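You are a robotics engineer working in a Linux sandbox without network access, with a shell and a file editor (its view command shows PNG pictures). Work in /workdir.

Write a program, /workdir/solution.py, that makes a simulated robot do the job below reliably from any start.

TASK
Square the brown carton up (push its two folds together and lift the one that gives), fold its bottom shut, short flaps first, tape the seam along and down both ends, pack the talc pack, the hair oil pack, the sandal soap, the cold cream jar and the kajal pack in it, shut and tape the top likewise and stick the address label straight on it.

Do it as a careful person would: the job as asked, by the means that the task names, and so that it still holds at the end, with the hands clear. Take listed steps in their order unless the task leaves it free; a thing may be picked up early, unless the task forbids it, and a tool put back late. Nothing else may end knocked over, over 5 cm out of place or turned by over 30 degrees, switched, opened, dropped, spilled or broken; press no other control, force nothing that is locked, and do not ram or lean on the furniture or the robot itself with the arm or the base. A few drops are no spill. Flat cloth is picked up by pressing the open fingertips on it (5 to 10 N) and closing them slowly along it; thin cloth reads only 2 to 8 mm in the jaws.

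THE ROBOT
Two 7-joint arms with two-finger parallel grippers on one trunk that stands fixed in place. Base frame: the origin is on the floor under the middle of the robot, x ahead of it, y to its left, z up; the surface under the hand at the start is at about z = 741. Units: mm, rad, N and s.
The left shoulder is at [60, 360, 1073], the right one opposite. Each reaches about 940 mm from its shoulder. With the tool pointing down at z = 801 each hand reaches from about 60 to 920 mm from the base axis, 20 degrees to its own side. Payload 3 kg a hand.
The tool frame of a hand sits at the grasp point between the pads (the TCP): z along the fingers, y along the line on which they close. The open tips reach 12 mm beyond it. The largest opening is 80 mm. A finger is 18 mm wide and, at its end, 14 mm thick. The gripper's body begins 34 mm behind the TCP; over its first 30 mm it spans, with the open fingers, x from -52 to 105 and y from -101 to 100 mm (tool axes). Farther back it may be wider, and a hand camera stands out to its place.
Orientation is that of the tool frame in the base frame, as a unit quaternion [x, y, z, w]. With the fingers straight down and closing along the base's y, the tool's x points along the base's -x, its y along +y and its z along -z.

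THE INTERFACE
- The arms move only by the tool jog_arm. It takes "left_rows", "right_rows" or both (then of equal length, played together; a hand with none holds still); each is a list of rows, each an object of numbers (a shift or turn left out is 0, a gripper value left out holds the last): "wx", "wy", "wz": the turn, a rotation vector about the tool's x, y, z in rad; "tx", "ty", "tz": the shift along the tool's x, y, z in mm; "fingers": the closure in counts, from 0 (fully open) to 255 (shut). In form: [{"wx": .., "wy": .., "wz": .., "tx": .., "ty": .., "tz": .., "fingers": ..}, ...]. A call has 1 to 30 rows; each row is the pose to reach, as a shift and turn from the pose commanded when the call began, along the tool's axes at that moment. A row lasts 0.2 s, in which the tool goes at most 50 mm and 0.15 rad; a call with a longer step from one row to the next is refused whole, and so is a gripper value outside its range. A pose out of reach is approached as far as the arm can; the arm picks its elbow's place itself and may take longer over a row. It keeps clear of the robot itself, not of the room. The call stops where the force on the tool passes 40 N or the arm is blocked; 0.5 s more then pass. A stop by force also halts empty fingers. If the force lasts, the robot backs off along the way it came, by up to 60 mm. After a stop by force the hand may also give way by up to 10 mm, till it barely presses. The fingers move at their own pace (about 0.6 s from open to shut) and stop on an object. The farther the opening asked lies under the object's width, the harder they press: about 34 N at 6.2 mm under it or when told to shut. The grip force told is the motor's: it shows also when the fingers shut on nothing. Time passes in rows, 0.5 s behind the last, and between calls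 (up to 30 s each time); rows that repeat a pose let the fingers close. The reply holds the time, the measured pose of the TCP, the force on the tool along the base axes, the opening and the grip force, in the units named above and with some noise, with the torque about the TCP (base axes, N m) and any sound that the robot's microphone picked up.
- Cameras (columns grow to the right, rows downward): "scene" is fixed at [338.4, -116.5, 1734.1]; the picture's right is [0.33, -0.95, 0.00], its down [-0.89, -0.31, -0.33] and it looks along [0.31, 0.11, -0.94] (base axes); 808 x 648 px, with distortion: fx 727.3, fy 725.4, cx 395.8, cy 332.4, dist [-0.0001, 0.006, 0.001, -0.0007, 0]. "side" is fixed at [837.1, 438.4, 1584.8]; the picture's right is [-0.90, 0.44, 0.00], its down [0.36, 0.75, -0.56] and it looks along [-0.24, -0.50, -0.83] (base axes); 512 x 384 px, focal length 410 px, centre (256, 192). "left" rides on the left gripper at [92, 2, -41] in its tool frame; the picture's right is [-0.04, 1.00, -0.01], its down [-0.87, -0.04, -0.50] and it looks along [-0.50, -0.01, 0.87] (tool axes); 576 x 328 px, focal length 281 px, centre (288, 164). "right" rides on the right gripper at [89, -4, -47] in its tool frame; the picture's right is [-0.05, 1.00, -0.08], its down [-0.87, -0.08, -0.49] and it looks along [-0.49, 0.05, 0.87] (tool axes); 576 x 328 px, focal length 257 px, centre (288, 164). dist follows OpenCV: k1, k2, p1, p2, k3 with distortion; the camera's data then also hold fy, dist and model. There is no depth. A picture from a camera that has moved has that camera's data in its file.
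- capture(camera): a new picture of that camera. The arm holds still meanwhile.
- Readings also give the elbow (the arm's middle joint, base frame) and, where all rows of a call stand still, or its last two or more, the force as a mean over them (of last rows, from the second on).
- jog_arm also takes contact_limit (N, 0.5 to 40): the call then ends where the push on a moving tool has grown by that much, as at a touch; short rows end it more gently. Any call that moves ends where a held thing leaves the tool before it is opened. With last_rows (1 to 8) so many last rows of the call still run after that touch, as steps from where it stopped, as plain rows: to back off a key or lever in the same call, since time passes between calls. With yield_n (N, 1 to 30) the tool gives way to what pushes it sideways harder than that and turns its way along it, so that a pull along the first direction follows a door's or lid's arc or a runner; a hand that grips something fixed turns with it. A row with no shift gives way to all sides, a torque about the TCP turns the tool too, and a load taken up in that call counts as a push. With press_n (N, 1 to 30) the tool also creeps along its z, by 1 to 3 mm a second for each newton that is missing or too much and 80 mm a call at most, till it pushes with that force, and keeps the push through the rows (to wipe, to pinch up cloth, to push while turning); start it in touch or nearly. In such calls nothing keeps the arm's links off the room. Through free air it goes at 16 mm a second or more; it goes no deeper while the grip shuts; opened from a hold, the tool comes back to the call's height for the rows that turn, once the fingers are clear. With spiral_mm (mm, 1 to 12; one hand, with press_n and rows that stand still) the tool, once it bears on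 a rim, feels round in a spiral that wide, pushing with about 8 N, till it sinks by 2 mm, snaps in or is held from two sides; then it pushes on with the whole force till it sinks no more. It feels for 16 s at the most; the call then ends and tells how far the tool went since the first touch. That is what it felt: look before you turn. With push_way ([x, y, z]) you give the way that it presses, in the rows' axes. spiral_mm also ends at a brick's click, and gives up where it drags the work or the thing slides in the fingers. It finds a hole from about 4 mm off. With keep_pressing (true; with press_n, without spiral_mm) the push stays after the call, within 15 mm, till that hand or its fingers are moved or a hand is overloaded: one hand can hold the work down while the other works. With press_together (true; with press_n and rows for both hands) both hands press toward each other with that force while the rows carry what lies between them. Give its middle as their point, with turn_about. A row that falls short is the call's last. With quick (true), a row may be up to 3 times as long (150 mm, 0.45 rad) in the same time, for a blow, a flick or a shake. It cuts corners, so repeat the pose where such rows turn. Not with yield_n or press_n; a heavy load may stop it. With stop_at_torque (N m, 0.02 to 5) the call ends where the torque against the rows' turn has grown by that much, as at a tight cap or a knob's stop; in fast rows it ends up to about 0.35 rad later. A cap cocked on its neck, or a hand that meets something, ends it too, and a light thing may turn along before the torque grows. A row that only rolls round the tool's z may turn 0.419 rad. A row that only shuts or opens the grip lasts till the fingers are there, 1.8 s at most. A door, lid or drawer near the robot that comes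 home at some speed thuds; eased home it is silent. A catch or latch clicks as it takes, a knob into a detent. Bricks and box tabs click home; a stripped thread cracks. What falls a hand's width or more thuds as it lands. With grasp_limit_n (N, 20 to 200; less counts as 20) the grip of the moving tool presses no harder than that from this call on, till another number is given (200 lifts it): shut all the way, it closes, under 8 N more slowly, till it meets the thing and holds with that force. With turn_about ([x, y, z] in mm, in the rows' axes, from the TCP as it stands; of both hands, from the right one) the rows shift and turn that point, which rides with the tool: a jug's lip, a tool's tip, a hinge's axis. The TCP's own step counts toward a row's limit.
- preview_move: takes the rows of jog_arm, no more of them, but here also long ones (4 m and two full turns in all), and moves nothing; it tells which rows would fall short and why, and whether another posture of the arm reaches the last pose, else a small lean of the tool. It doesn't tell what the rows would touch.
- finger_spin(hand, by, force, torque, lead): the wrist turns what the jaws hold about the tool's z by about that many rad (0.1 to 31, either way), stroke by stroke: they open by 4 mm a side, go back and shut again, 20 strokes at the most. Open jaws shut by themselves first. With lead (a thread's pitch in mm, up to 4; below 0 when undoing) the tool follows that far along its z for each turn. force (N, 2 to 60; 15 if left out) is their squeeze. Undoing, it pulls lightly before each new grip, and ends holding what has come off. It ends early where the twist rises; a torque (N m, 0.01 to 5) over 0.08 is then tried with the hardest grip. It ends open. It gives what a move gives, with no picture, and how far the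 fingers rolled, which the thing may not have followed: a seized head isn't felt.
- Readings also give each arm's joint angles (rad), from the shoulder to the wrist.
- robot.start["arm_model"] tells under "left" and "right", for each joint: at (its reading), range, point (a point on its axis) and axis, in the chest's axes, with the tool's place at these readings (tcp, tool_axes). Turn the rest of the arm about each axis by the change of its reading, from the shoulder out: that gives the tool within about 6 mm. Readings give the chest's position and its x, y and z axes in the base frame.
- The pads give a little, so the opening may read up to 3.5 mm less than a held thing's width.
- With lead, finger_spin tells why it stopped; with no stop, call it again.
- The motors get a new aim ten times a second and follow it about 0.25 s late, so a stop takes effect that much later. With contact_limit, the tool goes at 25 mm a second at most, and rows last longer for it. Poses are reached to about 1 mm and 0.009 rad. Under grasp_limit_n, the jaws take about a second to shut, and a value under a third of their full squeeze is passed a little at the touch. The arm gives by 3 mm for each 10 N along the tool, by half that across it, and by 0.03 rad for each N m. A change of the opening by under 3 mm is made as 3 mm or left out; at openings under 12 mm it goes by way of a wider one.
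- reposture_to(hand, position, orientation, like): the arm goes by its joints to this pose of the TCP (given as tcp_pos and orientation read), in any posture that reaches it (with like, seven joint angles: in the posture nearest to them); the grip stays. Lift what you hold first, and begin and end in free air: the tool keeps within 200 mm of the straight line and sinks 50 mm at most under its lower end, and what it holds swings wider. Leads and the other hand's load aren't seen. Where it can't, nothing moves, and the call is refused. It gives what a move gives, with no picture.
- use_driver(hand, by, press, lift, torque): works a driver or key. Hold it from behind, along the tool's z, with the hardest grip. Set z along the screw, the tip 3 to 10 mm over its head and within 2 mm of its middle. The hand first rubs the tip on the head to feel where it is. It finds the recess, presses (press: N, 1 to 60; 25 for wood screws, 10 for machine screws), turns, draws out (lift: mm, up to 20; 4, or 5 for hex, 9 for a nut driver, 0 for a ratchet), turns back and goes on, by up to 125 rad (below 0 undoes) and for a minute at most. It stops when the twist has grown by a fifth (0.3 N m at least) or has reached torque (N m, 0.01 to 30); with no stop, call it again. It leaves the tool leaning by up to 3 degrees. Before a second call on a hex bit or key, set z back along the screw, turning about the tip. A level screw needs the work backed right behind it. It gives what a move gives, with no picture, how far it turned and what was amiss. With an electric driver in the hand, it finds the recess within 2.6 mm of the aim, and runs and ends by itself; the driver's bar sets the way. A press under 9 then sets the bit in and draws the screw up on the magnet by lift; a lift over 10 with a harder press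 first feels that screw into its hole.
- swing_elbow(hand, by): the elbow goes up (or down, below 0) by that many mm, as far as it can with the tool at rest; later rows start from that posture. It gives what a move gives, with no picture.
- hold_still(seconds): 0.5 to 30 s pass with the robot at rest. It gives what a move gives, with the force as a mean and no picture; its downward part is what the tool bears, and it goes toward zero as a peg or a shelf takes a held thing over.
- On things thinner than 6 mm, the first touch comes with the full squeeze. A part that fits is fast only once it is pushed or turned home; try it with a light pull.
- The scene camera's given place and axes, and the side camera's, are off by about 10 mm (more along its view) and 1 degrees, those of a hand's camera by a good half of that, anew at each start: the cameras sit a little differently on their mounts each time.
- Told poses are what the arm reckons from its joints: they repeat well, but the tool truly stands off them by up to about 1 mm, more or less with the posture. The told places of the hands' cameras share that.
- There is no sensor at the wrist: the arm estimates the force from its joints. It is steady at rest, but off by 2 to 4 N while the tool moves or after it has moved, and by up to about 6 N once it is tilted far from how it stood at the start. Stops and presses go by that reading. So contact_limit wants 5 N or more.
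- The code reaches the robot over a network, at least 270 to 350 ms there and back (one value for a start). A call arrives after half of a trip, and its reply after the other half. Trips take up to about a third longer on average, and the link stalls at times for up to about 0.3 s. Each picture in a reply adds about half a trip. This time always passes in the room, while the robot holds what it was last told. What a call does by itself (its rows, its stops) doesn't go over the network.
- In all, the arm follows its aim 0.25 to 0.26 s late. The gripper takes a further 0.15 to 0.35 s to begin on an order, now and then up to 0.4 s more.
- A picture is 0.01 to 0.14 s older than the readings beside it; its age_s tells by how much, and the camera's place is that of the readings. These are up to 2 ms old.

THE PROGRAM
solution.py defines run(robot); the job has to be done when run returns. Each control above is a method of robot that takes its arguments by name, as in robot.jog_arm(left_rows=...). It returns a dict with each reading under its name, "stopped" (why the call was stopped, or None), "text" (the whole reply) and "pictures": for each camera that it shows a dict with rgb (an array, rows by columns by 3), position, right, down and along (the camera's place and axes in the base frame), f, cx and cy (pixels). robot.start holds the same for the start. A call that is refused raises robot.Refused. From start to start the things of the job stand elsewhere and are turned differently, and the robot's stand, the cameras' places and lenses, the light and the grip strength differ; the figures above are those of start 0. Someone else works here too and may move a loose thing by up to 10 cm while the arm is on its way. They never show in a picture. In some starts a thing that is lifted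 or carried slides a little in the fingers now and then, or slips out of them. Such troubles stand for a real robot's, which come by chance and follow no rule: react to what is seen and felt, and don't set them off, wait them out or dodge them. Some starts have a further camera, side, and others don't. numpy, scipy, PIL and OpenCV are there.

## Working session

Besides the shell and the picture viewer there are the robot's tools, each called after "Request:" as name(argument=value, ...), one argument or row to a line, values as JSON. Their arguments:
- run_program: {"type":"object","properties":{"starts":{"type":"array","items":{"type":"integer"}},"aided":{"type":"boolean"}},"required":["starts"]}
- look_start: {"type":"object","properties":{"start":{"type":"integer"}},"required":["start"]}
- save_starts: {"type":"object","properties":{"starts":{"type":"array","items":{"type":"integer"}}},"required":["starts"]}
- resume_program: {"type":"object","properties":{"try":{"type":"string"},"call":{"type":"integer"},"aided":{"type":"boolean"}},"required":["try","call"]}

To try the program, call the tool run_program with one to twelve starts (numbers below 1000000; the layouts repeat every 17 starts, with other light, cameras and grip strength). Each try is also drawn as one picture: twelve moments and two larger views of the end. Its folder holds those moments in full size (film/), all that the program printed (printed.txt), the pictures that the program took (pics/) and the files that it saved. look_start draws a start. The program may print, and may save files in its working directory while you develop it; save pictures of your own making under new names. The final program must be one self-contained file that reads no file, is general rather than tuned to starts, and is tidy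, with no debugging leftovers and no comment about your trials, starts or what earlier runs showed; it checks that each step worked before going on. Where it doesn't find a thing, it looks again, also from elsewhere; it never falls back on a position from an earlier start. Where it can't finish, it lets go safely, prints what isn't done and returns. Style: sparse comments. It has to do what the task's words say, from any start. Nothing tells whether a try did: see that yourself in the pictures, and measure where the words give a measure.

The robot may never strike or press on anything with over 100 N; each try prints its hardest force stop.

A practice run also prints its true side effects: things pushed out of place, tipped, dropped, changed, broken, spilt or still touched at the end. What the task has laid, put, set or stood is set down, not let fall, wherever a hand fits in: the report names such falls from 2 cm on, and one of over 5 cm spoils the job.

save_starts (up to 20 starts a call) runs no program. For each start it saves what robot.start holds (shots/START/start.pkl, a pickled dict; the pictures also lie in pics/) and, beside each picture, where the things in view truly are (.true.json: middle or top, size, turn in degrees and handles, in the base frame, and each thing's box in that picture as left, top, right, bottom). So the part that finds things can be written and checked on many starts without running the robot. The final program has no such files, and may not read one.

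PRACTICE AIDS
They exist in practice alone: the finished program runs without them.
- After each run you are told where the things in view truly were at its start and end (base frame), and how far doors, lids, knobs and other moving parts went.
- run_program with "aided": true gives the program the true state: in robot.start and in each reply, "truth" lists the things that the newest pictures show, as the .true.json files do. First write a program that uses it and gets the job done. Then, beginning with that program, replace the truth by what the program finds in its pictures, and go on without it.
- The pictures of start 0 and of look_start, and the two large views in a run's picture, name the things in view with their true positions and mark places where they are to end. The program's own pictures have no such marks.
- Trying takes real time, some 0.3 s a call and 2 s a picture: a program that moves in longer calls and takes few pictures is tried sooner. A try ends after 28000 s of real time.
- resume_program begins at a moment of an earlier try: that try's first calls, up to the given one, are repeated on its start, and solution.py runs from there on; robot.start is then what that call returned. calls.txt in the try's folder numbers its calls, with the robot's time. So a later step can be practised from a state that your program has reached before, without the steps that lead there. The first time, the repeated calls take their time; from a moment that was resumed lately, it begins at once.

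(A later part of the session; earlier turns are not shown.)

```bash
cd /workdir && wc -l src/*.py solution.py && ls runs/134* | head -40
```

```text
   102 src/a_base.py
    88 src/a_kin.py
   180 src/b_arms.py
   213 src/c_cam.py
    52 src/d_shapes.py
   286 src/e_carton.py
   192 src/f_tape.py
   262 src/g_goods.py
   279 src/h_eyes.py
   230 src/i_job.py
  1878 solution.py
  3762 total
runs/134_start250013:
calls.txt
film
film.png
pics
printed.txt
solution.py

runs/134_start4321:
calls.txt
film
film.png
pics
printed.txt
solution.py

runs/134_start561:
calls.txt
film
film.png
pics
printed.txt
solution.py

runs/134_start562:
calls.txt
film
film.png
pics
printed.txt
solution.py

runs/134_start563:
calls.txt
film
film.png
pics
printed.txt
solution.py
```

```bash
cd /workdir && cat src/i_job.py
```

```text
# ---------------------------------------------------------------- the job

LABEL_PLACE = flat_pose(33, 0, UPRIGHT, -90)


def label_hold(frame, x, z, tilt):
    return frame @ pose((x, 0, z), rot(EY, tilt) @ aim(EX, EY)) @ pose((0, 0, -12))


class Job:
    def __init__(self, robot):
        self.arms = Arms(robot)
        self.eyes = Eyes(self.arms)
        self.carton, self.gun, self.goods = (part(self.arms, self.eyes) for part in (Carton, Gun, Goods))
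        self.label = self.bench = None
        self.attempt, self.amiss = 0, []

    def turned(self, yaw):
        """The carton's place when its seam points at the robot."""
        x, y, z = self.bench[:3, 3]
        return flat_pose(315 + x / 2, y, z, yaw)

    def survey(self):
        eyes = self.eyes
        self.label, self.gun.G, self.carton.K = eyes.survey(30 * self.attempt)
        self.gun.home, self.arms.high = self.gun.G, eyes.table + 315
        y = next((y for y in range(-280, -200, 5) if eyes.on_table([(790, y - 410)], 35)), -200)
        x = next((x for x in range(660, 680, 5) if eyes.on_table([(x, y)], 92)), 680)
        self.bench, self.gun.park = flat_pose(x, y, eyes.table, 8), flat_pose(650, y - 410, eyes.table + HANDLE_Z, 5)

    def park_gun(self):
        self.gun.shift(self.gun.park)

    def fetch_flat(self):
        carton, bench = self.carton, self.bench
        flat = bench @ pose((0, -40, 0))
        room = [Block(bench, (270, 500, 100))] + self.goods.plan.foresee(carton_blocks(bench))
        self.goods.make_room([Block(blend(carton.K, flat, s), (256, 378, 14)) for s in np.linspace(0.15, 1, 7)], room)
        self.arms.rest("left")
        carton.drag(flat)
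        self.goods.make_room(room, [])
        self.arms.rest("left")
        carton.drag(flat)

    def square(self):
        carton = self.carton
        angle = carton.see_lying() if carton.floor else 0
        if angle <= FLAT:
            self.fetch_flat()
        if angle < SQUARED:
            carton.square(self.bench @ pose((0, -120, 0)), angle)
            if carton.see_lying() < SQUARED:
                raise Failed("the carton's walls don't stay up")

    def stand(self):
        if self.attempt:
            self.square()
        self.carton.stand(self.bench)
        self.carton.see()

    def shut(self):
        if self.attempt:
            self.carton.see()
        self.gun.laid = 0
        self.carton.shut()
        self.carton.see()
        if min(self.carton.flaps[::2]) < 30:
            raise Failed("the long flaps don't stay folded")

    def slide(self, goal):
        if self.attempt:
            self.carton.see()
        if not close(self.carton.K, goal, 10, 0.08):
            self.carton.slide(goal)
            self.carton.see()

    def tape(self):
        carton = self.carton
        if self.attempt:
            self.park_gun()
        if self.gun.laid < STRIP:
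            self.slide(shifted(self.turned(52), max(-265 - self.bench[1, 3], 0) * EY))
            self.gun.tape(carton.K @ pose((0, 0, carton.top)))
        carton.flaps = np.full(4, 90.0)
        carton.see(camera=-EZ)
        if min(carton.flaps[::2]) < 65:
            self.gun.laid = 0
            raise Failed("the tape doesn't hold the flaps")

    def turn_over(self):
        self.slide(self.turned(85))
        self.carton.turn_over(self.turned(92))
        self.carton.see()

    def spread_long(self):
        self.carton.spread(short=False)
        self.carton.see(camera=-EZ)
        self.carton.K, self.carton.flaps = self.carton.K @ flat_pose(0, 0, 0, 180), np.roll(self.carton.flaps, 2)

    def haul(self, aside=0):
        goal = self.bench @ pose((0, -aside, 0))
        if self.attempt:
            self.carton.see(camera=-EZ)
        for _ in range(3):
            if close(self.carton.K, goal, 30, 0.22):
                return
            self.arms.rest("left")
            self.carton.haul(goal)
            self.carton.see(camera=-EZ)
        raise Failed("the open carton doesn't follow the hand")

    def spread_short(self):
        self.carton.spread(short=True)
        self.carton.see(camera=-EZ)

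    def pack(self, name):
        self.goods.plan.later = self.goods.plan
        if self.attempt:
            self.carton.see(camera=-EZ)
        elif name == SOAP:
            self.goods.widen(self.carton.K)
        try:
            self.goods.pack(name, self.carton, *BEDS[name])
        except Beyond:
            self.haul(150)
            self.goods.pack(name, self.carton, *BEDS[name])
        except Unseen:
            over = any(np.linalg.norm(place - self.carton.K[:2, 3]) < 260 for place in self.arms.slips)
            if self.arms.taken or not over or not self.eyes.packed(name, self.carton.K):
                raise
            del self.eyes.goods[name]

    def unspread(self):
        self.haul()
        for side, bend in ((1, 47), (-1, 42)):
            self.carton.see(["right"], -EZ)
            self.carton.unspread(side, self.bench, bend)
        self.carton.see()

    def lay_label(self):
        arms, carton = self.arms, self.carton
        self.slide(shifted(self.turned(82), 40 * EY))
        L = self.label = self.eyes.label(self.label)
        peel = [label_hold(L, x, z, 33) for x, z in ((-80, 4), (-45, 4), (-43, 10), (-41, 22), (-45, 45), (-70, 80), (-90, 130))]
        arms.bring("left", peel, 24)
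        arms.go({"left": peel[0]}, step=25)
        arms.go({"left": peel[1]}, step=5)
        arms.grip("left", 0, grasp_limit_n=20)
        arms.go({"left": peel[2:]}, step=6)
        carton.see(["right"])
        arms.rest("right")
        goal = carton.K @ LABEL_PLACE
        lay = [label_hold(goal, *p) for p in ((-15, 110, 35), (-14, 76, 35), (-15, 68, 36), (-22, 56, 42), (-29, 42, 50), (-34, 28, 57),
                                              (-35, 24, 58), (-50, 24, 58), (-75, 24, 58))]
        arms.bring("left", lay, step=25, turn=0.08)
        arms.go({"left": lay[0]}, step=20)
        arms.go({"left": lay[1:7]}, step=3, turn=0.04)
        arms.grip("left", 16)
        arms.go({"left": lay[7:]}, step=4)
        arms.go({"left": shifted(lay[-1], 60 * EZ)}, step=15)
        arms.rest("left")

    def stick_label(self):
        stuck = self.eyes.stuck_label(self.carton.K @ LABEL_PLACE) if self.attempt else None
        if stuck is None:
            self.lay_label()
            stuck = self.eyes.stuck_label(self.carton.K @ LABEL_PLACE)
        if stuck is None:
            raise Failed("the label isn't seen on the carton")
        if not close(stuck, self.carton.K @ LABEL_PLACE, 30, 0.09):
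            self.amiss.append("get the label straight")
        self.label = stuck

    def smooth_label(self):
        arms = self.arms
        presses = [self.label @ pose((x, 0, 12), DOWN) for x in (0, 22, 44, -22, -44)]
        arms.bring("right", presses, 30)
        for press in presses:
            arms.go({"right": shifted(press, 8 * EZ)}, step=25)
            arms.move({"right": shifted(press, -9 * EZ)}, step=3, contact_limit=7)
            arms.go({"right": shifted(press, 8 * EZ)})

    def put_gun_back(self):
        self.arms.rest("left")
        self.gun.shift(self.gun.home)
        self.arms.rest("right")

    def steps(self):
        packing = [(f"pack the {name}", lambda name=name: self.pack(name)) for name in GOODS]
        return [("look over the table", self.survey), ("lay the tape gun aside", self.park_gun),
                ("square the carton up", self.square), ("stand it bottom up", self.stand), ("fold the bottom shut", self.shut),
                ("tape the bottom", self.tape), ("turn the carton over", self.turn_over),
                ("spread the long flaps", self.spread_long), ("turn the carton round", self.haul),
                ("spread the short flaps", self.spread_short), *packing, ("raise the long flaps", self.unspread),
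                ("fold the top shut", self.shut), ("tape the top", self.tape), ("stick the label on", self.stick_label),
                ("press the label down", self.smooth_label), ("put the tape gun back", self.put_gun_back)]

    def recover(self):
        for _ in range(3):
            try:
                return self.arms.let_go()
            except (Failed, self.arms.robot.Refused) as trouble:
                print(f"Letting go: {trouble}.")

    def manage(self, what, step):
        """Tries a step four times, and up to eight where things slip from the hand."""
        self.arms.slips.clear()
        for self.attempt in range(8):
            if self.attempt >= 4 + len(self.arms.slips):
                break
            try:
                step()
                return True
            except (Failed, self.arms.robot.Refused) as trouble:
                print(f"Trying to {what}: {trouble}.")
            self.recover()
        return False

    def run(self):
        steps = self.steps()
        while steps and self.manage(*steps[0]):
            del steps[0]
        self.amiss += [what for what, _ in steps]
        print("Not done: " + "; ".join(self.amiss) + "." if self.amiss else "The parcel is packed, taped and labelled.")


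def run(robot):
    Job(robot).run()
```

```bash
cd /workdir && cat src/a_base.py src/b_arms.py
```

```text
import re
from itertools import combinations, product

import cv2
import numpy as np
from scipy import ndimage
from scipy.optimize import least_squares
from scipy.spatial.transform import Rotation

HANDS = ("left", "right")
EX, EY, EZ = np.eye(3)
rad, deg = np.radians, np.degrees
SIDES = tuple(zip(HANDS, (1, -1)))
TABLE = 741.0


class Failed(Exception):
    pass


class Unseen(Failed):
    pass


class Beyond(Failed):
    pass


# ---------------------------------------------------------------- geometry

def unit(v):
    v = np.asarray(v, float)
    return v / np.linalg.norm(v)


def sin(angle):
    return np.sin(rad(angle))


def cos(angle):
    return np.cos(rad(angle))


def wrap(angle, period=360.0):
    return (angle + period / 2) % period - period / 2


def heading(v):
    return deg(np.arctan2(v[1], v[0]))


def rot(axis, angle):
    return cv2.Rodrigues(unit(axis) * rad(angle))[0]


def pose(p=(0, 0, 0), R=np.eye(3)):
    T = np.eye(4)
    T[:3, :3], T[:3, 3] = R, p
    return T


def inv(T):
    return pose(-T[:3, :3].T @ T[:3, 3], T[:3, :3].T)


def apply(T, points):
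    return np.asarray(points, float) @ T[:3, :3].T + T[:3, 3]


def flat_pose(x, y, z, yaw):
    return pose((x, y, z), rot(EZ, yaw))


def shifted(T, by):
    return pose(T[:3, 3] + np.asarray(by, float), T[:3, :3])


def aim(z, x):
    """Tool axes with the fingers along z and the camera's side toward x."""
    z = unit(z)
    y = unit(np.cross(z, x))
    return np.column_stack([np.cross(y, z), y, z])


def rotvec(R):
    return Rotation.from_matrix(R).as_rotvec()


def gap(A, B):
    return np.linalg.norm(A[:3, 3] - B[:3, 3]), np.linalg.norm(rotvec(A[:3, :3].T @ B[:3, :3]))


def close(A, B, mm, radians):
    return all(np.less(gap(A, B), (mm, radians)))


def blend(A, B, s):
    turn = Rotation.from_rotvec(rotvec(A[:3, :3].T @ B[:3, :3]) * s).as_matrix()
    return pose(A[:3, 3] * (1 - s) + B[:3, 3] * s, A[:3, :3] @ turn)


DOWN = aim(-EZ, -EX)


# ---------------------------------------------------------------- arms

class Arms:
    """Moves the tools through poses of the base frame and keeps track of what is commanded."""

    def __init__(self, robot):
        self.robot = robot
        self.last = robot.start
        self.cmd = {h: self.measured(h) for h in HANDS}
        chest = pose(self.last["chest position"], np.array(self.last["chest axes"]).T)
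        self.chain = {h: Chain(self.last["arm_model"][h], chest) for h in HANDS}
        self.high = TABLE + 310
        self.heard, self.taken, self.slips = [], {}, []

    def measured(self, hand):
        return pose(self.last[hand + "_tcp_pos"], Rotation.from_quat(self.last[hand + "_orientation"]).as_matrix())

    def force(self, hand):
        return np.array(self.last[hand + "_force"], float)

    def width(self, hand):
        return self.last[hand + "_grip_width"]

    def joints(self, hand):
        return np.array(self.last[hand + "_joint angles"], float)

    def call(self, control, **args):
        reply = getattr(self.robot, control)(**args)
        self.last = {**self.last, **reply}
        for sounds in re.findall(r"heard: (.*)", reply["text"]):
            self.heard += re.findall(r"\w+", sounds)
        moved = [h for h in HANDS if h + "_rows" in args or h == args.get("hand")]
        for hand in [h for h in self.taken if self.width(h) < 8 or h in moved and "left the tool" in reply["text"]]:
            del self.taken[hand]
            self.resync(hand)
            self.slips.append(self.cmd[hand][:2, 3])
            raise Failed(f"what the {hand} hand held has slipped out")
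        return reply

    def rows(self, hand, poses, openings):
        rows = []
        for T, opening in zip(poses, openings):
            D = inv(self.cmd[hand]) @ T
            row = dict(zip(("tx", "ty", "tz", "wx", "wy", "wz"), map(float, np.r_[D[:3, 3], rotvec(D[:3, :3])])))
            if opening is not None:
                row["fingers"] = int(round(255 * (1 - np.clip(opening, 0, 80) / 80)))
            rows.append(row)
        return rows

    def move(self, ways, step=45.0, turn=0.14, opening=None, **options):
        """ways: a pose or a list of poses for each hand, or a list of such with one pose each.
        opening: one for all, or one for each pose. Returns why the move was stopped, or None."""
        if isinstance(ways, list):
            ways = {h: [w[h] for w in ways] for h in ways[0]}
        ways = {h: [w] if isinstance(w, np.ndarray) else list(w) for h, w in ways.items()}
        legs = max(map(len, ways.values()))
        ways = {h: [self.cmd[h]] + w + w[-1:] * (legs - len(w)) for h, w in ways.items()}
        dense, openings = {h: [] for h in ways}, []
        for k in range(legs):
            spans = [gap(w[k], w[k + 1]) for w in ways.values()]
            n = max(1, int(np.ceil(max(max(d / step, a / turn) for d, a in spans) - 1e-6)))
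            openings += [opening[k] if np.ndim(opening) else opening] * n
            for h, w in ways.items():
                dense[h] += [blend(w[k], w[k + 1], (i + 1) / n) for i in range(n)]
        k = 0
        while k < len(openings):
            part = {h: d[k:k + 30] for h, d in dense.items()}
            reply = self.call("jog_arm", **{h + "_rows": self.rows(h, d, openings[k:]) for h, d in part.items()}, **options)
            why = reply["stopped"] or ("out of reach" if "out of reach" in reply["text"] else None)
            for h, d in part.items():
                self.cmd[h] = d[-1]
                if why or "press_n" in options:
                    self.resync(h)
            row = re.search(r"stopped in row (\d+)", reply["text"])
            if why and "left the tool" not in reply["text"]:
                return why
            k += int(row.group(1)) if row else 30
        return None

    def resync(self, hand):
        self.cmd[hand] = self.measured(hand)

    def grip(self, hand, opening, **options):
        self.taken.pop(hand, None)
        self.move({hand: self.cmd[hand]}, opening=opening, **options)

    def take(self, hand, width, force):
        self.grip(hand, 0, grasp_limit_n=force)
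        if abs(self.width(hand) + 1 - width) > 6:
            self.grip(hand, width + 16)
            raise Failed(f"the {hand} hand has missed its hold")
        self.taken[hand] = self.cmd[hand]

    def set_down(self, hand, goal, play=16):
        self.go({hand: shifted(goal, 16 * EZ)}, step=22, turn=0.08)
        self.move({hand: shifted(goal, -EZ)}, step=4, contact_limit=8)
        self.grip(hand, self.width(hand) + play)
        self.go({hand: shifted(goal, 70 * EZ)}, step=22)

    def let_go(self):
        """Backs both hands off, and sets what they hold down where it was taken."""
        for hand in HANDS:
            self.resync(hand)
            if self.width(hand) < 8:
                self.grip(hand, 30)
            if hand not in self.taken and self.cmd[hand][2, 3] < self.high - 50:
                self.move({hand: self.cmd[hand] @ pose((0, 0, -50))}, step=10)
        for hand in sorted(HANDS, key=self.taken.__contains__):
            if hand in self.taken:
                self.bring(hand, [self.taken[hand]], step=22, turn=0.08)
                self.set_down(hand, self.taken[hand])
            self.rest(hand)

    def go(self, ways, **options):
        why = self.move(ways, **options)
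        if why:
            raise Failed("a move was stopped: " + why)

    def reposture(self, hand, goal, q, depth=0):
        try:
            reply = self.call("reposture_to", hand=hand, position=goal[:3, 3].tolist(), like=q.tolist(),
                              orientation=Rotation.from_matrix(goal[:3, :3]).as_quat().tolist())
        except self.robot.Refused as refusal:
            if depth > 2:
                raise Failed(f"the {hand} arm finds no way: {refusal}")
            chain, half = self.chain[hand], (self.joints(hand) + q) / 2
            middle = pose((self.cmd[hand][:3, 3] + goal[:3, 3]) / 2 + 40 * EZ, chain.forward(half)[0][:3, :3])
            half = chain.solve(middle, half, 40)[0]
            self.reposture(hand, chain.forward(half)[0], half, depth + 1)
            return self.reposture(hand, goal, q, depth + 1)
        self.cmd[hand] = goal
        if reply["stopped"]:
            self.resync(hand)
            raise Failed("a move was stopped: " + reply["stopped"])

    def above(self, hand, T):
        inward = unit((self.chain[hand].shoulder - T[:3, 3]) * (1, 1, 0))
        rise = max(self.high - T[2, 3], 0.0)
        return shifted(T, rise * (EZ + 0.12 * inward))

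    def room(self, hand, way):
        return self.chain[hand].posture([self.above(hand, way[0])] + way, self.joints(hand))[1]

    def reaches(self, hand, way, room=0.05):
        return self.room(hand, way) > room

    def bring(self, hand, way, opening=None, **options):
        """Takes the hand over everything to above the way's start, in a posture that can follow the way."""
        chain, goal = self.chain[hand], self.above(hand, way[0])
        if self.cmd[hand][2, 3] < self.high - 1:
            why = self.move({hand: self.above(hand, self.cmd[hand])}, **options)
            if why and (why != "out of reach" or self.cmd[hand][2, 3] < self.high - 200):
                raise Failed("a move was stopped: " + why)
        room = chain.follow(self.joints(hand), [goal] + way)[1]
        if gap(self.cmd[hand], goal)[1] > 2.6:
            room = -1.0
        q, best = chain.posture([goal] + way, self.joints(hand)) if room < 0.3 else (None, room)
        if max(room, best) < 0:
            raise Failed(f"the {hand} hand can't reach {way[0][:3, 3].round()}")
        if room < 0 or room < best - 0.1:
            self.reposture(hand, goal, q)
        why = self.move({hand: goal}, opening=opening, **options)
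        if why == "out of reach" or not why and chain.follow(self.joints(hand), way)[1] < 0:
            self.reposture(hand, goal, chain.posture([goal] + way, self.joints(hand))[0])
            why = self.move({hand: goal}, opening=opening, **options)
        if why:
            raise Failed("a move was stopped: " + why)

    def bring_both(self, ways, opening):
        for hand in HANDS:
            self.bring(hand, [w[hand] for w in ways], opening)
        self.go(ways[0], step=35)

    def rest(self, hand):
        side = 1 if hand == "left" else -1
        place = pose((430, side * 520, self.high + 20), DOWN)
        if gap(self.cmd[hand], place)[0] > 20:
            self.bring(hand, [place])
```

```bash
cd /workdir && cat src/e_carton.py
```

```text
# ---------------------------------------------------------------- the carton
# A carton's frame lies on the table under its middle, y along its length. Lying, its opening faces along x.

END, SIDE, FLAP = 114.0, 79.0, 76.0
UPRIGHT, INVERTED = 100.0, 174.0
FLAT, SQUARED = 4.0, 55.0
ACROSS = flat_pose(0, 0, 0, -90)


def fences(K, half, z, tilt, roll=0.0, x=0.0):
    """Both hands with their open fingertips against two opposite walls; tilt is from level, for each or both."""
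    return {h: K @ pose((x, 0, z), rot(EY, roll)) @ pose((0, s * half, 0), rot(EX, s * t) @ aim(-s * EY, EZ))
            @ pose((-7, 0, -12)) for (h, s), t in zip(SIDES, np.broadcast_to(tilt, 2))}


def fold_pushers(F, left, right, lean):
    """Both hands with a fingertip's edge at (y, z) in the flat carton's frame."""
    return {"left": F @ pose((0, *left), rot(EX, -lean) @ aim(-EZ, EY)) @ pose((9, 0, -12)),
            "right": F @ pose((0, *right), rot(EX, 14) @ DOWN) @ pose((0, 30, -12))}


def beside_folds(F, z):
    return fold_pushers(F, (196, z), (-196, z + 2), 11)


def flap_axes(outward, angle):
    """Along a flap from its crease, and out of its outer face; 0 is upright, 90 shut."""
    return EZ * cos(angle) - outward * sin(angle), outward * cos(angle) + EZ * sin(angle)


def tip_reach(R, normal):
    return 9 * abs(normal @ R[:, 0]) + 7 * abs(normal @ R[:, 1])


def carton_blocks(K):
    """What the carton takes up with its top flaps spread."""
    parts = ((0, 8, 8, UPRIGHT), (UPRIGHT, 104, 8, 66), (UPRIGHT, 8, 104, 66))
    return [Block(shifted(K, z * EZ), (2 * SIDE + x, 2 * END + y, height)) for z, x, y, height in parts]


class Carton:
    def __init__(self, arms, eyes):
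        self.arms, self.eyes = arms, eyes
        self.K, self.top, self.flaps = None, INVERTED, np.zeros(4)
        self.floor = None

    def drag(self, goal):
        arms = self.arms
        for attempt in range(7):
            F = self.K = self.eyes.flat(self.K)
            off = inv(goal) @ F
            if np.linalg.norm(off[:2, 3]) < 12 + 2 * attempt and abs(heading(off[:, 0])) < 4 + attempt:
                return
            hold = pose((-20, 0, 25), DOWN)
            arms.bring("right", [F @ hold, goal @ hold], 80)
            arms.go({"right": shifted(F @ hold, 12 * EZ)}, step=30)
            arms.move({"right": shifted(F @ hold, -10 * EZ)}, step=3, contact_limit=5)
            arms.move({"right": [arms.cmd["right"]] * 7 + [goal @ inv(F) @ arms.cmd["right"]]}, step=8, turn=0.03, press_n=10)
            self.K = goal
        raise Failed("the flat carton doesn't slide to where both hands reach it")

    def views(self, hands, camera):
        """From the hands' own sides, with their cameras above or below, and their wrists not far past the table's end."""
        if self.arms.cmd["right"][1, 3] > self.K[1, 3] + 200:
            self.arms.rest("right")
        distance = np.clip(self.K[1, 3] - self.eyes.rim[:, 0, 1].min() - 190, 90, 190)
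        likes = {hand: rot(EZ, 8) @ aim((0, -s, -1), camera) for hand, s in SIDES}
        return [self.eyes.look(hand, apply(self.K, (0, 0, 0.8 * self.top)), distance, likes[hand]) for hand in hands]

    def see_lying(self):
        self.K, (angle,) = self.eyes.carton(self.views(HANDS, EZ), self.K, lying_shape, [[a] for a in range(4, 80, 12)], [12])
        return angle

    def see(self, hands=HANDS, camera=EZ):
        self.locate(self.views(hands, camera))

    def locate(self, views, hidden=()):
        self.K, measures = self.eyes.carton(views, self.K, standing_shape, [(self.top, 0, *self.flaps)], (0, 1.5, 12, 12, 12, 12), hidden)
        self.flaps = measures[2:]
        self.eyes.fixed["carton"] = carton_blocks(self.K)

    def feel_table(self):
        arms, F, floor = self.arms, self.K, {}
        arms.bring_both([beside_folds(F, 24), fold_pushers(F, (106, 6), (-115, 146), 25)], 60)
        arms.grip("left", 48)
        arms.go(beside_folds(F, 11), step=5)
        for hand in HANDS:
            if not arms.move({hand: beside_folds(F, -8)[hand]}, step=1, contact_limit=6):
                raise Failed("the table isn't felt beside the carton")
            floor[hand] = arms.cmd[hand][2, 3] - beside_folds(F, 0)[hand][2, 3]
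            arms.go({hand: shifted(arms.cmd[hand], 2 * EZ)})
        self.floor = floor

    def square(self, goal, start):
        """Pushes the folds together, lifts the right one and leans the walls past square, so that they stay up."""
        arms, F = self.arms, self.K @ pose((0, 75 * cos(start) - 75, 0))

        def pushers(F, left, right, lean=11):
            return fold_pushers(F, np.add(left, (0, self.floor["left"])), np.add(right, (0, self.floor["right"])), lean)

        def rising(a, radius=None):
            s = np.interp(a, (max(start, 33), 72), (0, 1))
            radius = radius or np.interp(a, (35, 50, 100, 120), (142, 146, 146, 150))
            left = np.interp(a, (35, 50, 68), (177, 182, 186)), np.interp(a, (13, 33, 72), (0, 4, 6.5))
            return pushers(blend(F, goal, s), left, (-35 - radius * cos(a), level * (1 - s) + s + radius * sin(a)), 11 + 14 * s)

        def meeting(out, up=0):
            return pushers(F, (186 + out, 3 + up), (-35 - 150 * cos(start) - out, 5 + 150 * sin(start) + up))

        def squeeze():
            return (arms.force("left") - arms.force("right")) @ F[:3, 1] / 2

        level = 3.0
        if start > FLAT:
            arms.bring_both([meeting(14, 25), rising(90)], 60)
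            arms.grip("left", 48)
            arms.go([meeting(14), meeting(-3)] + [rising(a) for a in range(10, 36, 5) if a > start + 3], step=3)
            if start < 30 and squeeze() < 6:
                raise Failed("the finger has missed the carton's fold")
        else:
            self.feel_table()
            # The right finger has to bear on the upper layer alone: lower, the carton lifts as a plate; higher, it slips.
            for _ in range(4):
                arms.go([{h: shifted(T, 17 * s * F[:3, 1]) for (h, s), T in zip(SIDES, rising(2).values())}, rising(2)], step=2.5)
                pushed = squeeze()
                stiff = pushed > 6 and (arms.move([rising(a) for a in (4, 8, 13, 19, 25, 30, 35)], step=3) or squeeze() > pushed + 7)
                print("   squeeze", level, pushed, squeeze())  # DEBUG
                if not stiff and squeeze() > 6:
                    break
                arms.go([rising(2), beside_folds(F, self.floor["left"] + 12)], step=4)
                level += 1.1 if stiff else -1.3
            else:
                raise Failed("neither fold of the carton gives")
        arms.go([rising(a) for a in range(40, 91, 5) if a > start + 3], step=6)
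        arms.go({"left": [fold_pushers(goal, tip, tip, 25)["left"] for tip in ((215, 50), (380, 290))]})
        arms.go({"right": [rising(a)["right"] for a in range(95, 131, 5)]}, step=8)
        arms.go({"right": [rising(a, 150)["right"] for a in range(125, 84, -5)]}, step=8)
        arms.go({"right": [rising(72, 152)["right"], rising(68, 200)["right"]]}, step=8)
        self.K = goal @ pose((0, 52, 0))

    def stand(self, goal):
        """Rolls the lying carton onto its top flaps."""
        arms, K = self.arms, self.K
        lying = lambda half, z: fences(K, half, z, 12, -45, -4)
        standing = lambda half, z: fences(goal, half, z, 12, 45, 26)
        arms.bring_both([lying(END + 30, 200), lying(END, 105), standing(END, 128)], 64)
        arms.go(lying(END + 25, 105), step=30)
        arms.go(lying(END - 4, 105), step=4)
        arms.go(lying(END - 4, 180), step=10)
        arms.go([fences(blend(K, goal, s), END - 4, 180, 12, 90 * s - 45, 30 * s - 4) for s in np.linspace(0, 1, 19)], turn=0.03)
        arms.go([standing(END - 4, 140), standing(END - 4, 128)], step=6)
        arms.go([standing(END + 8, 128), fences(goal, END + 35, 150, 20, 45)], step=6)
        self.K = goal

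    def shut(self):
        """At each end one finger folds and holds the short flap while the other, closing, draws a long flap over it."""
        arms, K = self.arms, self.K @ pose((0, 0, self.top - 2))

        def hands(short, side, x, long=None, r=50, out=0, up=0):
            # The first push is a little off centre, against the way in which the untaped walls tend to fold.
            poses, offset = {}, np.interp(short, (42, 77), (9, 0)) * (self.top == INVERTED)
            for h, s in SIDES:
                roll, span = 18, 94
                for _ in range(4):
                    R = rot(EY, -side * roll) @ rot(EX, s * 22) @ aim(-s * EY, EZ)
                    along, face = flap_axes(s * EY, short)
                    tip = (side * x - offset * (s > 0), s * (END - 2 + out), up - 4 + max(roll - 35, 0) / 10) \
                        + np.interp(short, (-40, 0, 7, 42, 80), (50, 50, 46, 44, 26)) * along + face * (2 + tip_reach(R, face) - np.clip(short / 5, 0, 4))
                    if long is not None:
                        along, face = flap_axes(side * EX, long)
                        v = (side * (SIDE - 2), tip[1], 0) + r * along + face * (2 + tip_reach(R, face)) - tip
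                        roll, span = deg(np.arctan2(v[2], side * v[0])), min(94, np.linalg.norm(v))
                poses[h] = K @ pose(tip + R[:, 1] * np.sign(R[0, 1]) * side * span / 2, R) @ pose((0, 0, -12))
            return poses, span - 14

        def through(steps, **options):
            arms.go([p for p, _ in steps], opening=[o for _, o in steps], **options)

        first, second, start = (6, 3, 69, 50), (-10, 18, 99, 54), -42 if min(self.flaps[1::2]) < -12 else -7
        arms.bring_both([hands(start, -1, 6, out=35)[0], hands(105, -1, 6, 60)[0], hands(105, 1, 6, 60)[0]], 80)
        through([hands(f, -1, 6) for f in range(start, 106, 7)], step=6)
        for k, (side, (x, g0, g1, r)) in enumerate(((-1, first), (1, first), (1, second), (-1, second))):
            if k % 2:
                through([hands(80, side, x + 14, out=45, up=10), hands(80, side, x + 14, up=10)], step=8)
            if k:
                through([hands(80, side, x, up=10), hands(105, side, x)], step=6)
            through([hands(105, side, x, g, r) for g in (*range(g0, g1, 3), *range(g1, g1 - 56, -4))], step=2.5)
            through([hands(80, side, x, g1 - 58, r, out=out, up=10) for out in ((0,) if k == 1 else (0, 45))], step=10)
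        straddle = lambda y, z: fences(K, y, z, 22)
        arms.go([straddle(140, 105), straddle(68, 105)], opening=80, step=15)
        angles = (30, 45, 60, 75, 90)
        arms.go([straddle(68, 60 * cos(g) + 17) for g in angles], opening=[min(80, 158 - 120 * sin(g)) for g in angles], step=5)
        arms.go([straddle(68, 95), straddle(END + 30, 95)], step=12)
        self.flaps = np.array([48, 88, 48, 88])

    def slide(self, goal):
        """Slides the shut carton by two opposite corners, each between the fingers of a hand; this also centres it."""
        arms, K = self.arms, self.K

        def hands(K, out, up=0):
            yaw = 0.45 * heading(K[:, 0]) - 11 - heading(K[:, 0])
            corner = pose((SIDE - 25 * cos(yaw), END + 25 * sin(yaw), self.top - 22 + up), rot(EZ, yaw)) @ pose((0, out + 2.5, 0))
            return {h: K @ flat_pose(0, 0, 0, 90 - 90 * s) @ corner @ pose(R=rot(EX, 42 - 6 * s) @ aim(-EY, EZ))
                    @ pose((-7, 0, -12)) for h, s in SIDES}

        arms.bring_both([hands(K, 50, 30), hands(K, 0), hands(goal, 0), hands(goal, 28, 40)], 50)
        arms.go(hands(K, 25), step=10)
        arms.go(hands(K, 0), step=3)
        arms.go([hands(blend(K, goal, s), 0) for s in np.linspace(0, 1, 25)], step=8)
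        arms.go([hands(goal, 10), hands(goal, 28, 40)], step=6)
        self.K = goal

    def turn_over(self, goal):
        """Takes the carton by its long walls, which face the hands, and sets it on its taped bottom."""
        arms, start, end = self.arms, self.K @ ACROSS, goal @ ACROSS

        def hands(K, half, z, roll):
            tilt = 10 * cos(roll)
            edge = 7 * np.sign(tilt)
            return {h: K @ pose((0, 0, z), rot(EY, roll)) @ pose((0, s * half, edge), rot(EX, s * tilt) @ aim(-s * EY, EZ))
                    @ pose((-edge, 0, -12)) for h, s in SIDES}

        low, held = 102, SIDE - 5
        turning = [hands(blend(end, start, -roll / 180), held, 205, roll) for roll in range(-180, 1, 5)]
        arms.bring_both([hands(start, SIDE + 25, 200, -180)] + turning[::6] + [hands(end, held, INVERTED - low, 0)], 80)
        arms.go(hands(start, SIDE + 22, low, -180), step=25)
        arms.go(hands(start, held, low, -180), step=4)
        arms.go(turning, step=12, turn=0.045)
        arms.go(hands(end, held, INVERTED - low + 12, 0), step=12)
        arms.go(hands(end, held, INVERTED - low + 1, 0), step=3)
        arms.go(hands(end, SIDE + 8, INVERTED - low + 1, 0), step=3)
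        arms.go(hands(end, SIDE + 60, 220, 0), step=30)
        self.K, self.top, self.flaps = goal, UPRIGHT, np.zeros(4)

    def haul(self, goal):
        """Slides the open carton by the short flap at its -y end."""
        arms, back = self.arms, pose((0, 0, -45))
        hold = pose((0, 2 - END, UPRIGHT - 6), rot(EX, -self.flaps[3])) @ pose((0, 0, FLAP - 16), aim(-EZ, EX))
        way = [blend(self.K, goal, s) @ hold for s in np.linspace(0, 1, 20)]
        arms.bring("right", [way[0] @ back] + way, 36)
        arms.go({"right": [way[0] @ back, way[0]]}, step=20)
        arms.grip("right", 0, grasp_limit_n=20)
        arms.go({"right": way}, step=10, turn=0.06)
        arms.grip("right", 36)
        arms.go({"right": way[-1] @ back}, step=20)
        self.K = goal

    def spread(self, short, bend=76):
        """Hooks the two flaps that face the hands from inside and bends them outward."""
        arms = self.arms
        K, half, tilts = (self.K, END, (72, 78)) if short else (self.K @ ACROSS, SIDE, (64, 72))

        def hands(angle, up=0):
            poses = {}
            for (h, s), tilt in zip(SIDES, tilts):
                R = rot(EX, s * tilt) @ aim(-s * EY, -EZ)
                along, face = flap_axes(s * EY, angle)
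                behind = 20 * max(sin(90 - tilt + angle), 0)
                tip = (0, s * (half - 2), UPRIGHT - 6 + up) + 56 * along - face * (2 + tip_reach(R, face) + behind)
                poses[h] = K @ pose(tip, R) @ pose((0, 0, -12))
            return poses

        arms.bring_both([hands(10, 60), hands(10), hands(-bend)], 80)
        arms.go(hands(10), step=15)
        arms.go([hands(-f) for f in (*np.linspace(-5, bend, 14), *np.linspace(bend - 6, 12, 7))], step=7)
        arms.go(hands(-12, 80), step=20)
        self.flaps[int(short)::2] = -35

    def unspread(self, side, goal, bend):
        """Pinches a spread long flap and bends it back upright; the carton follows to goal."""
        arms = self.arms

        def hold(K, angle, out=0):
            return K @ pose((side * (SIDE - 2 + out), 0, UPRIGHT - 2), rot(EY, -side * angle)) @ pose((0, 0, 59 - out / 4), aim(-EZ, -EY))

        way = [hold(goal, angle) for angle in np.linspace(0, bend, 8)]
        arms.bring("right", [hold(self.K, 0, 36)] + way, 80)
        arms.go({"right": hold(self.K, 0, 36)}, step=20)
        arms.grip("right", 24, grasp_limit_n=200)
        arms.go({"right": hold(self.K, 0)}, step=8, opening=0)
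        arms.go({"right": way}, step=8, turn=0.06)
        arms.go({"right": way[::-1]}, step=8, turn=0.1)
        arms.grip("right", 40)
        self.K, self.flaps[1 - side] = goal, 0
```

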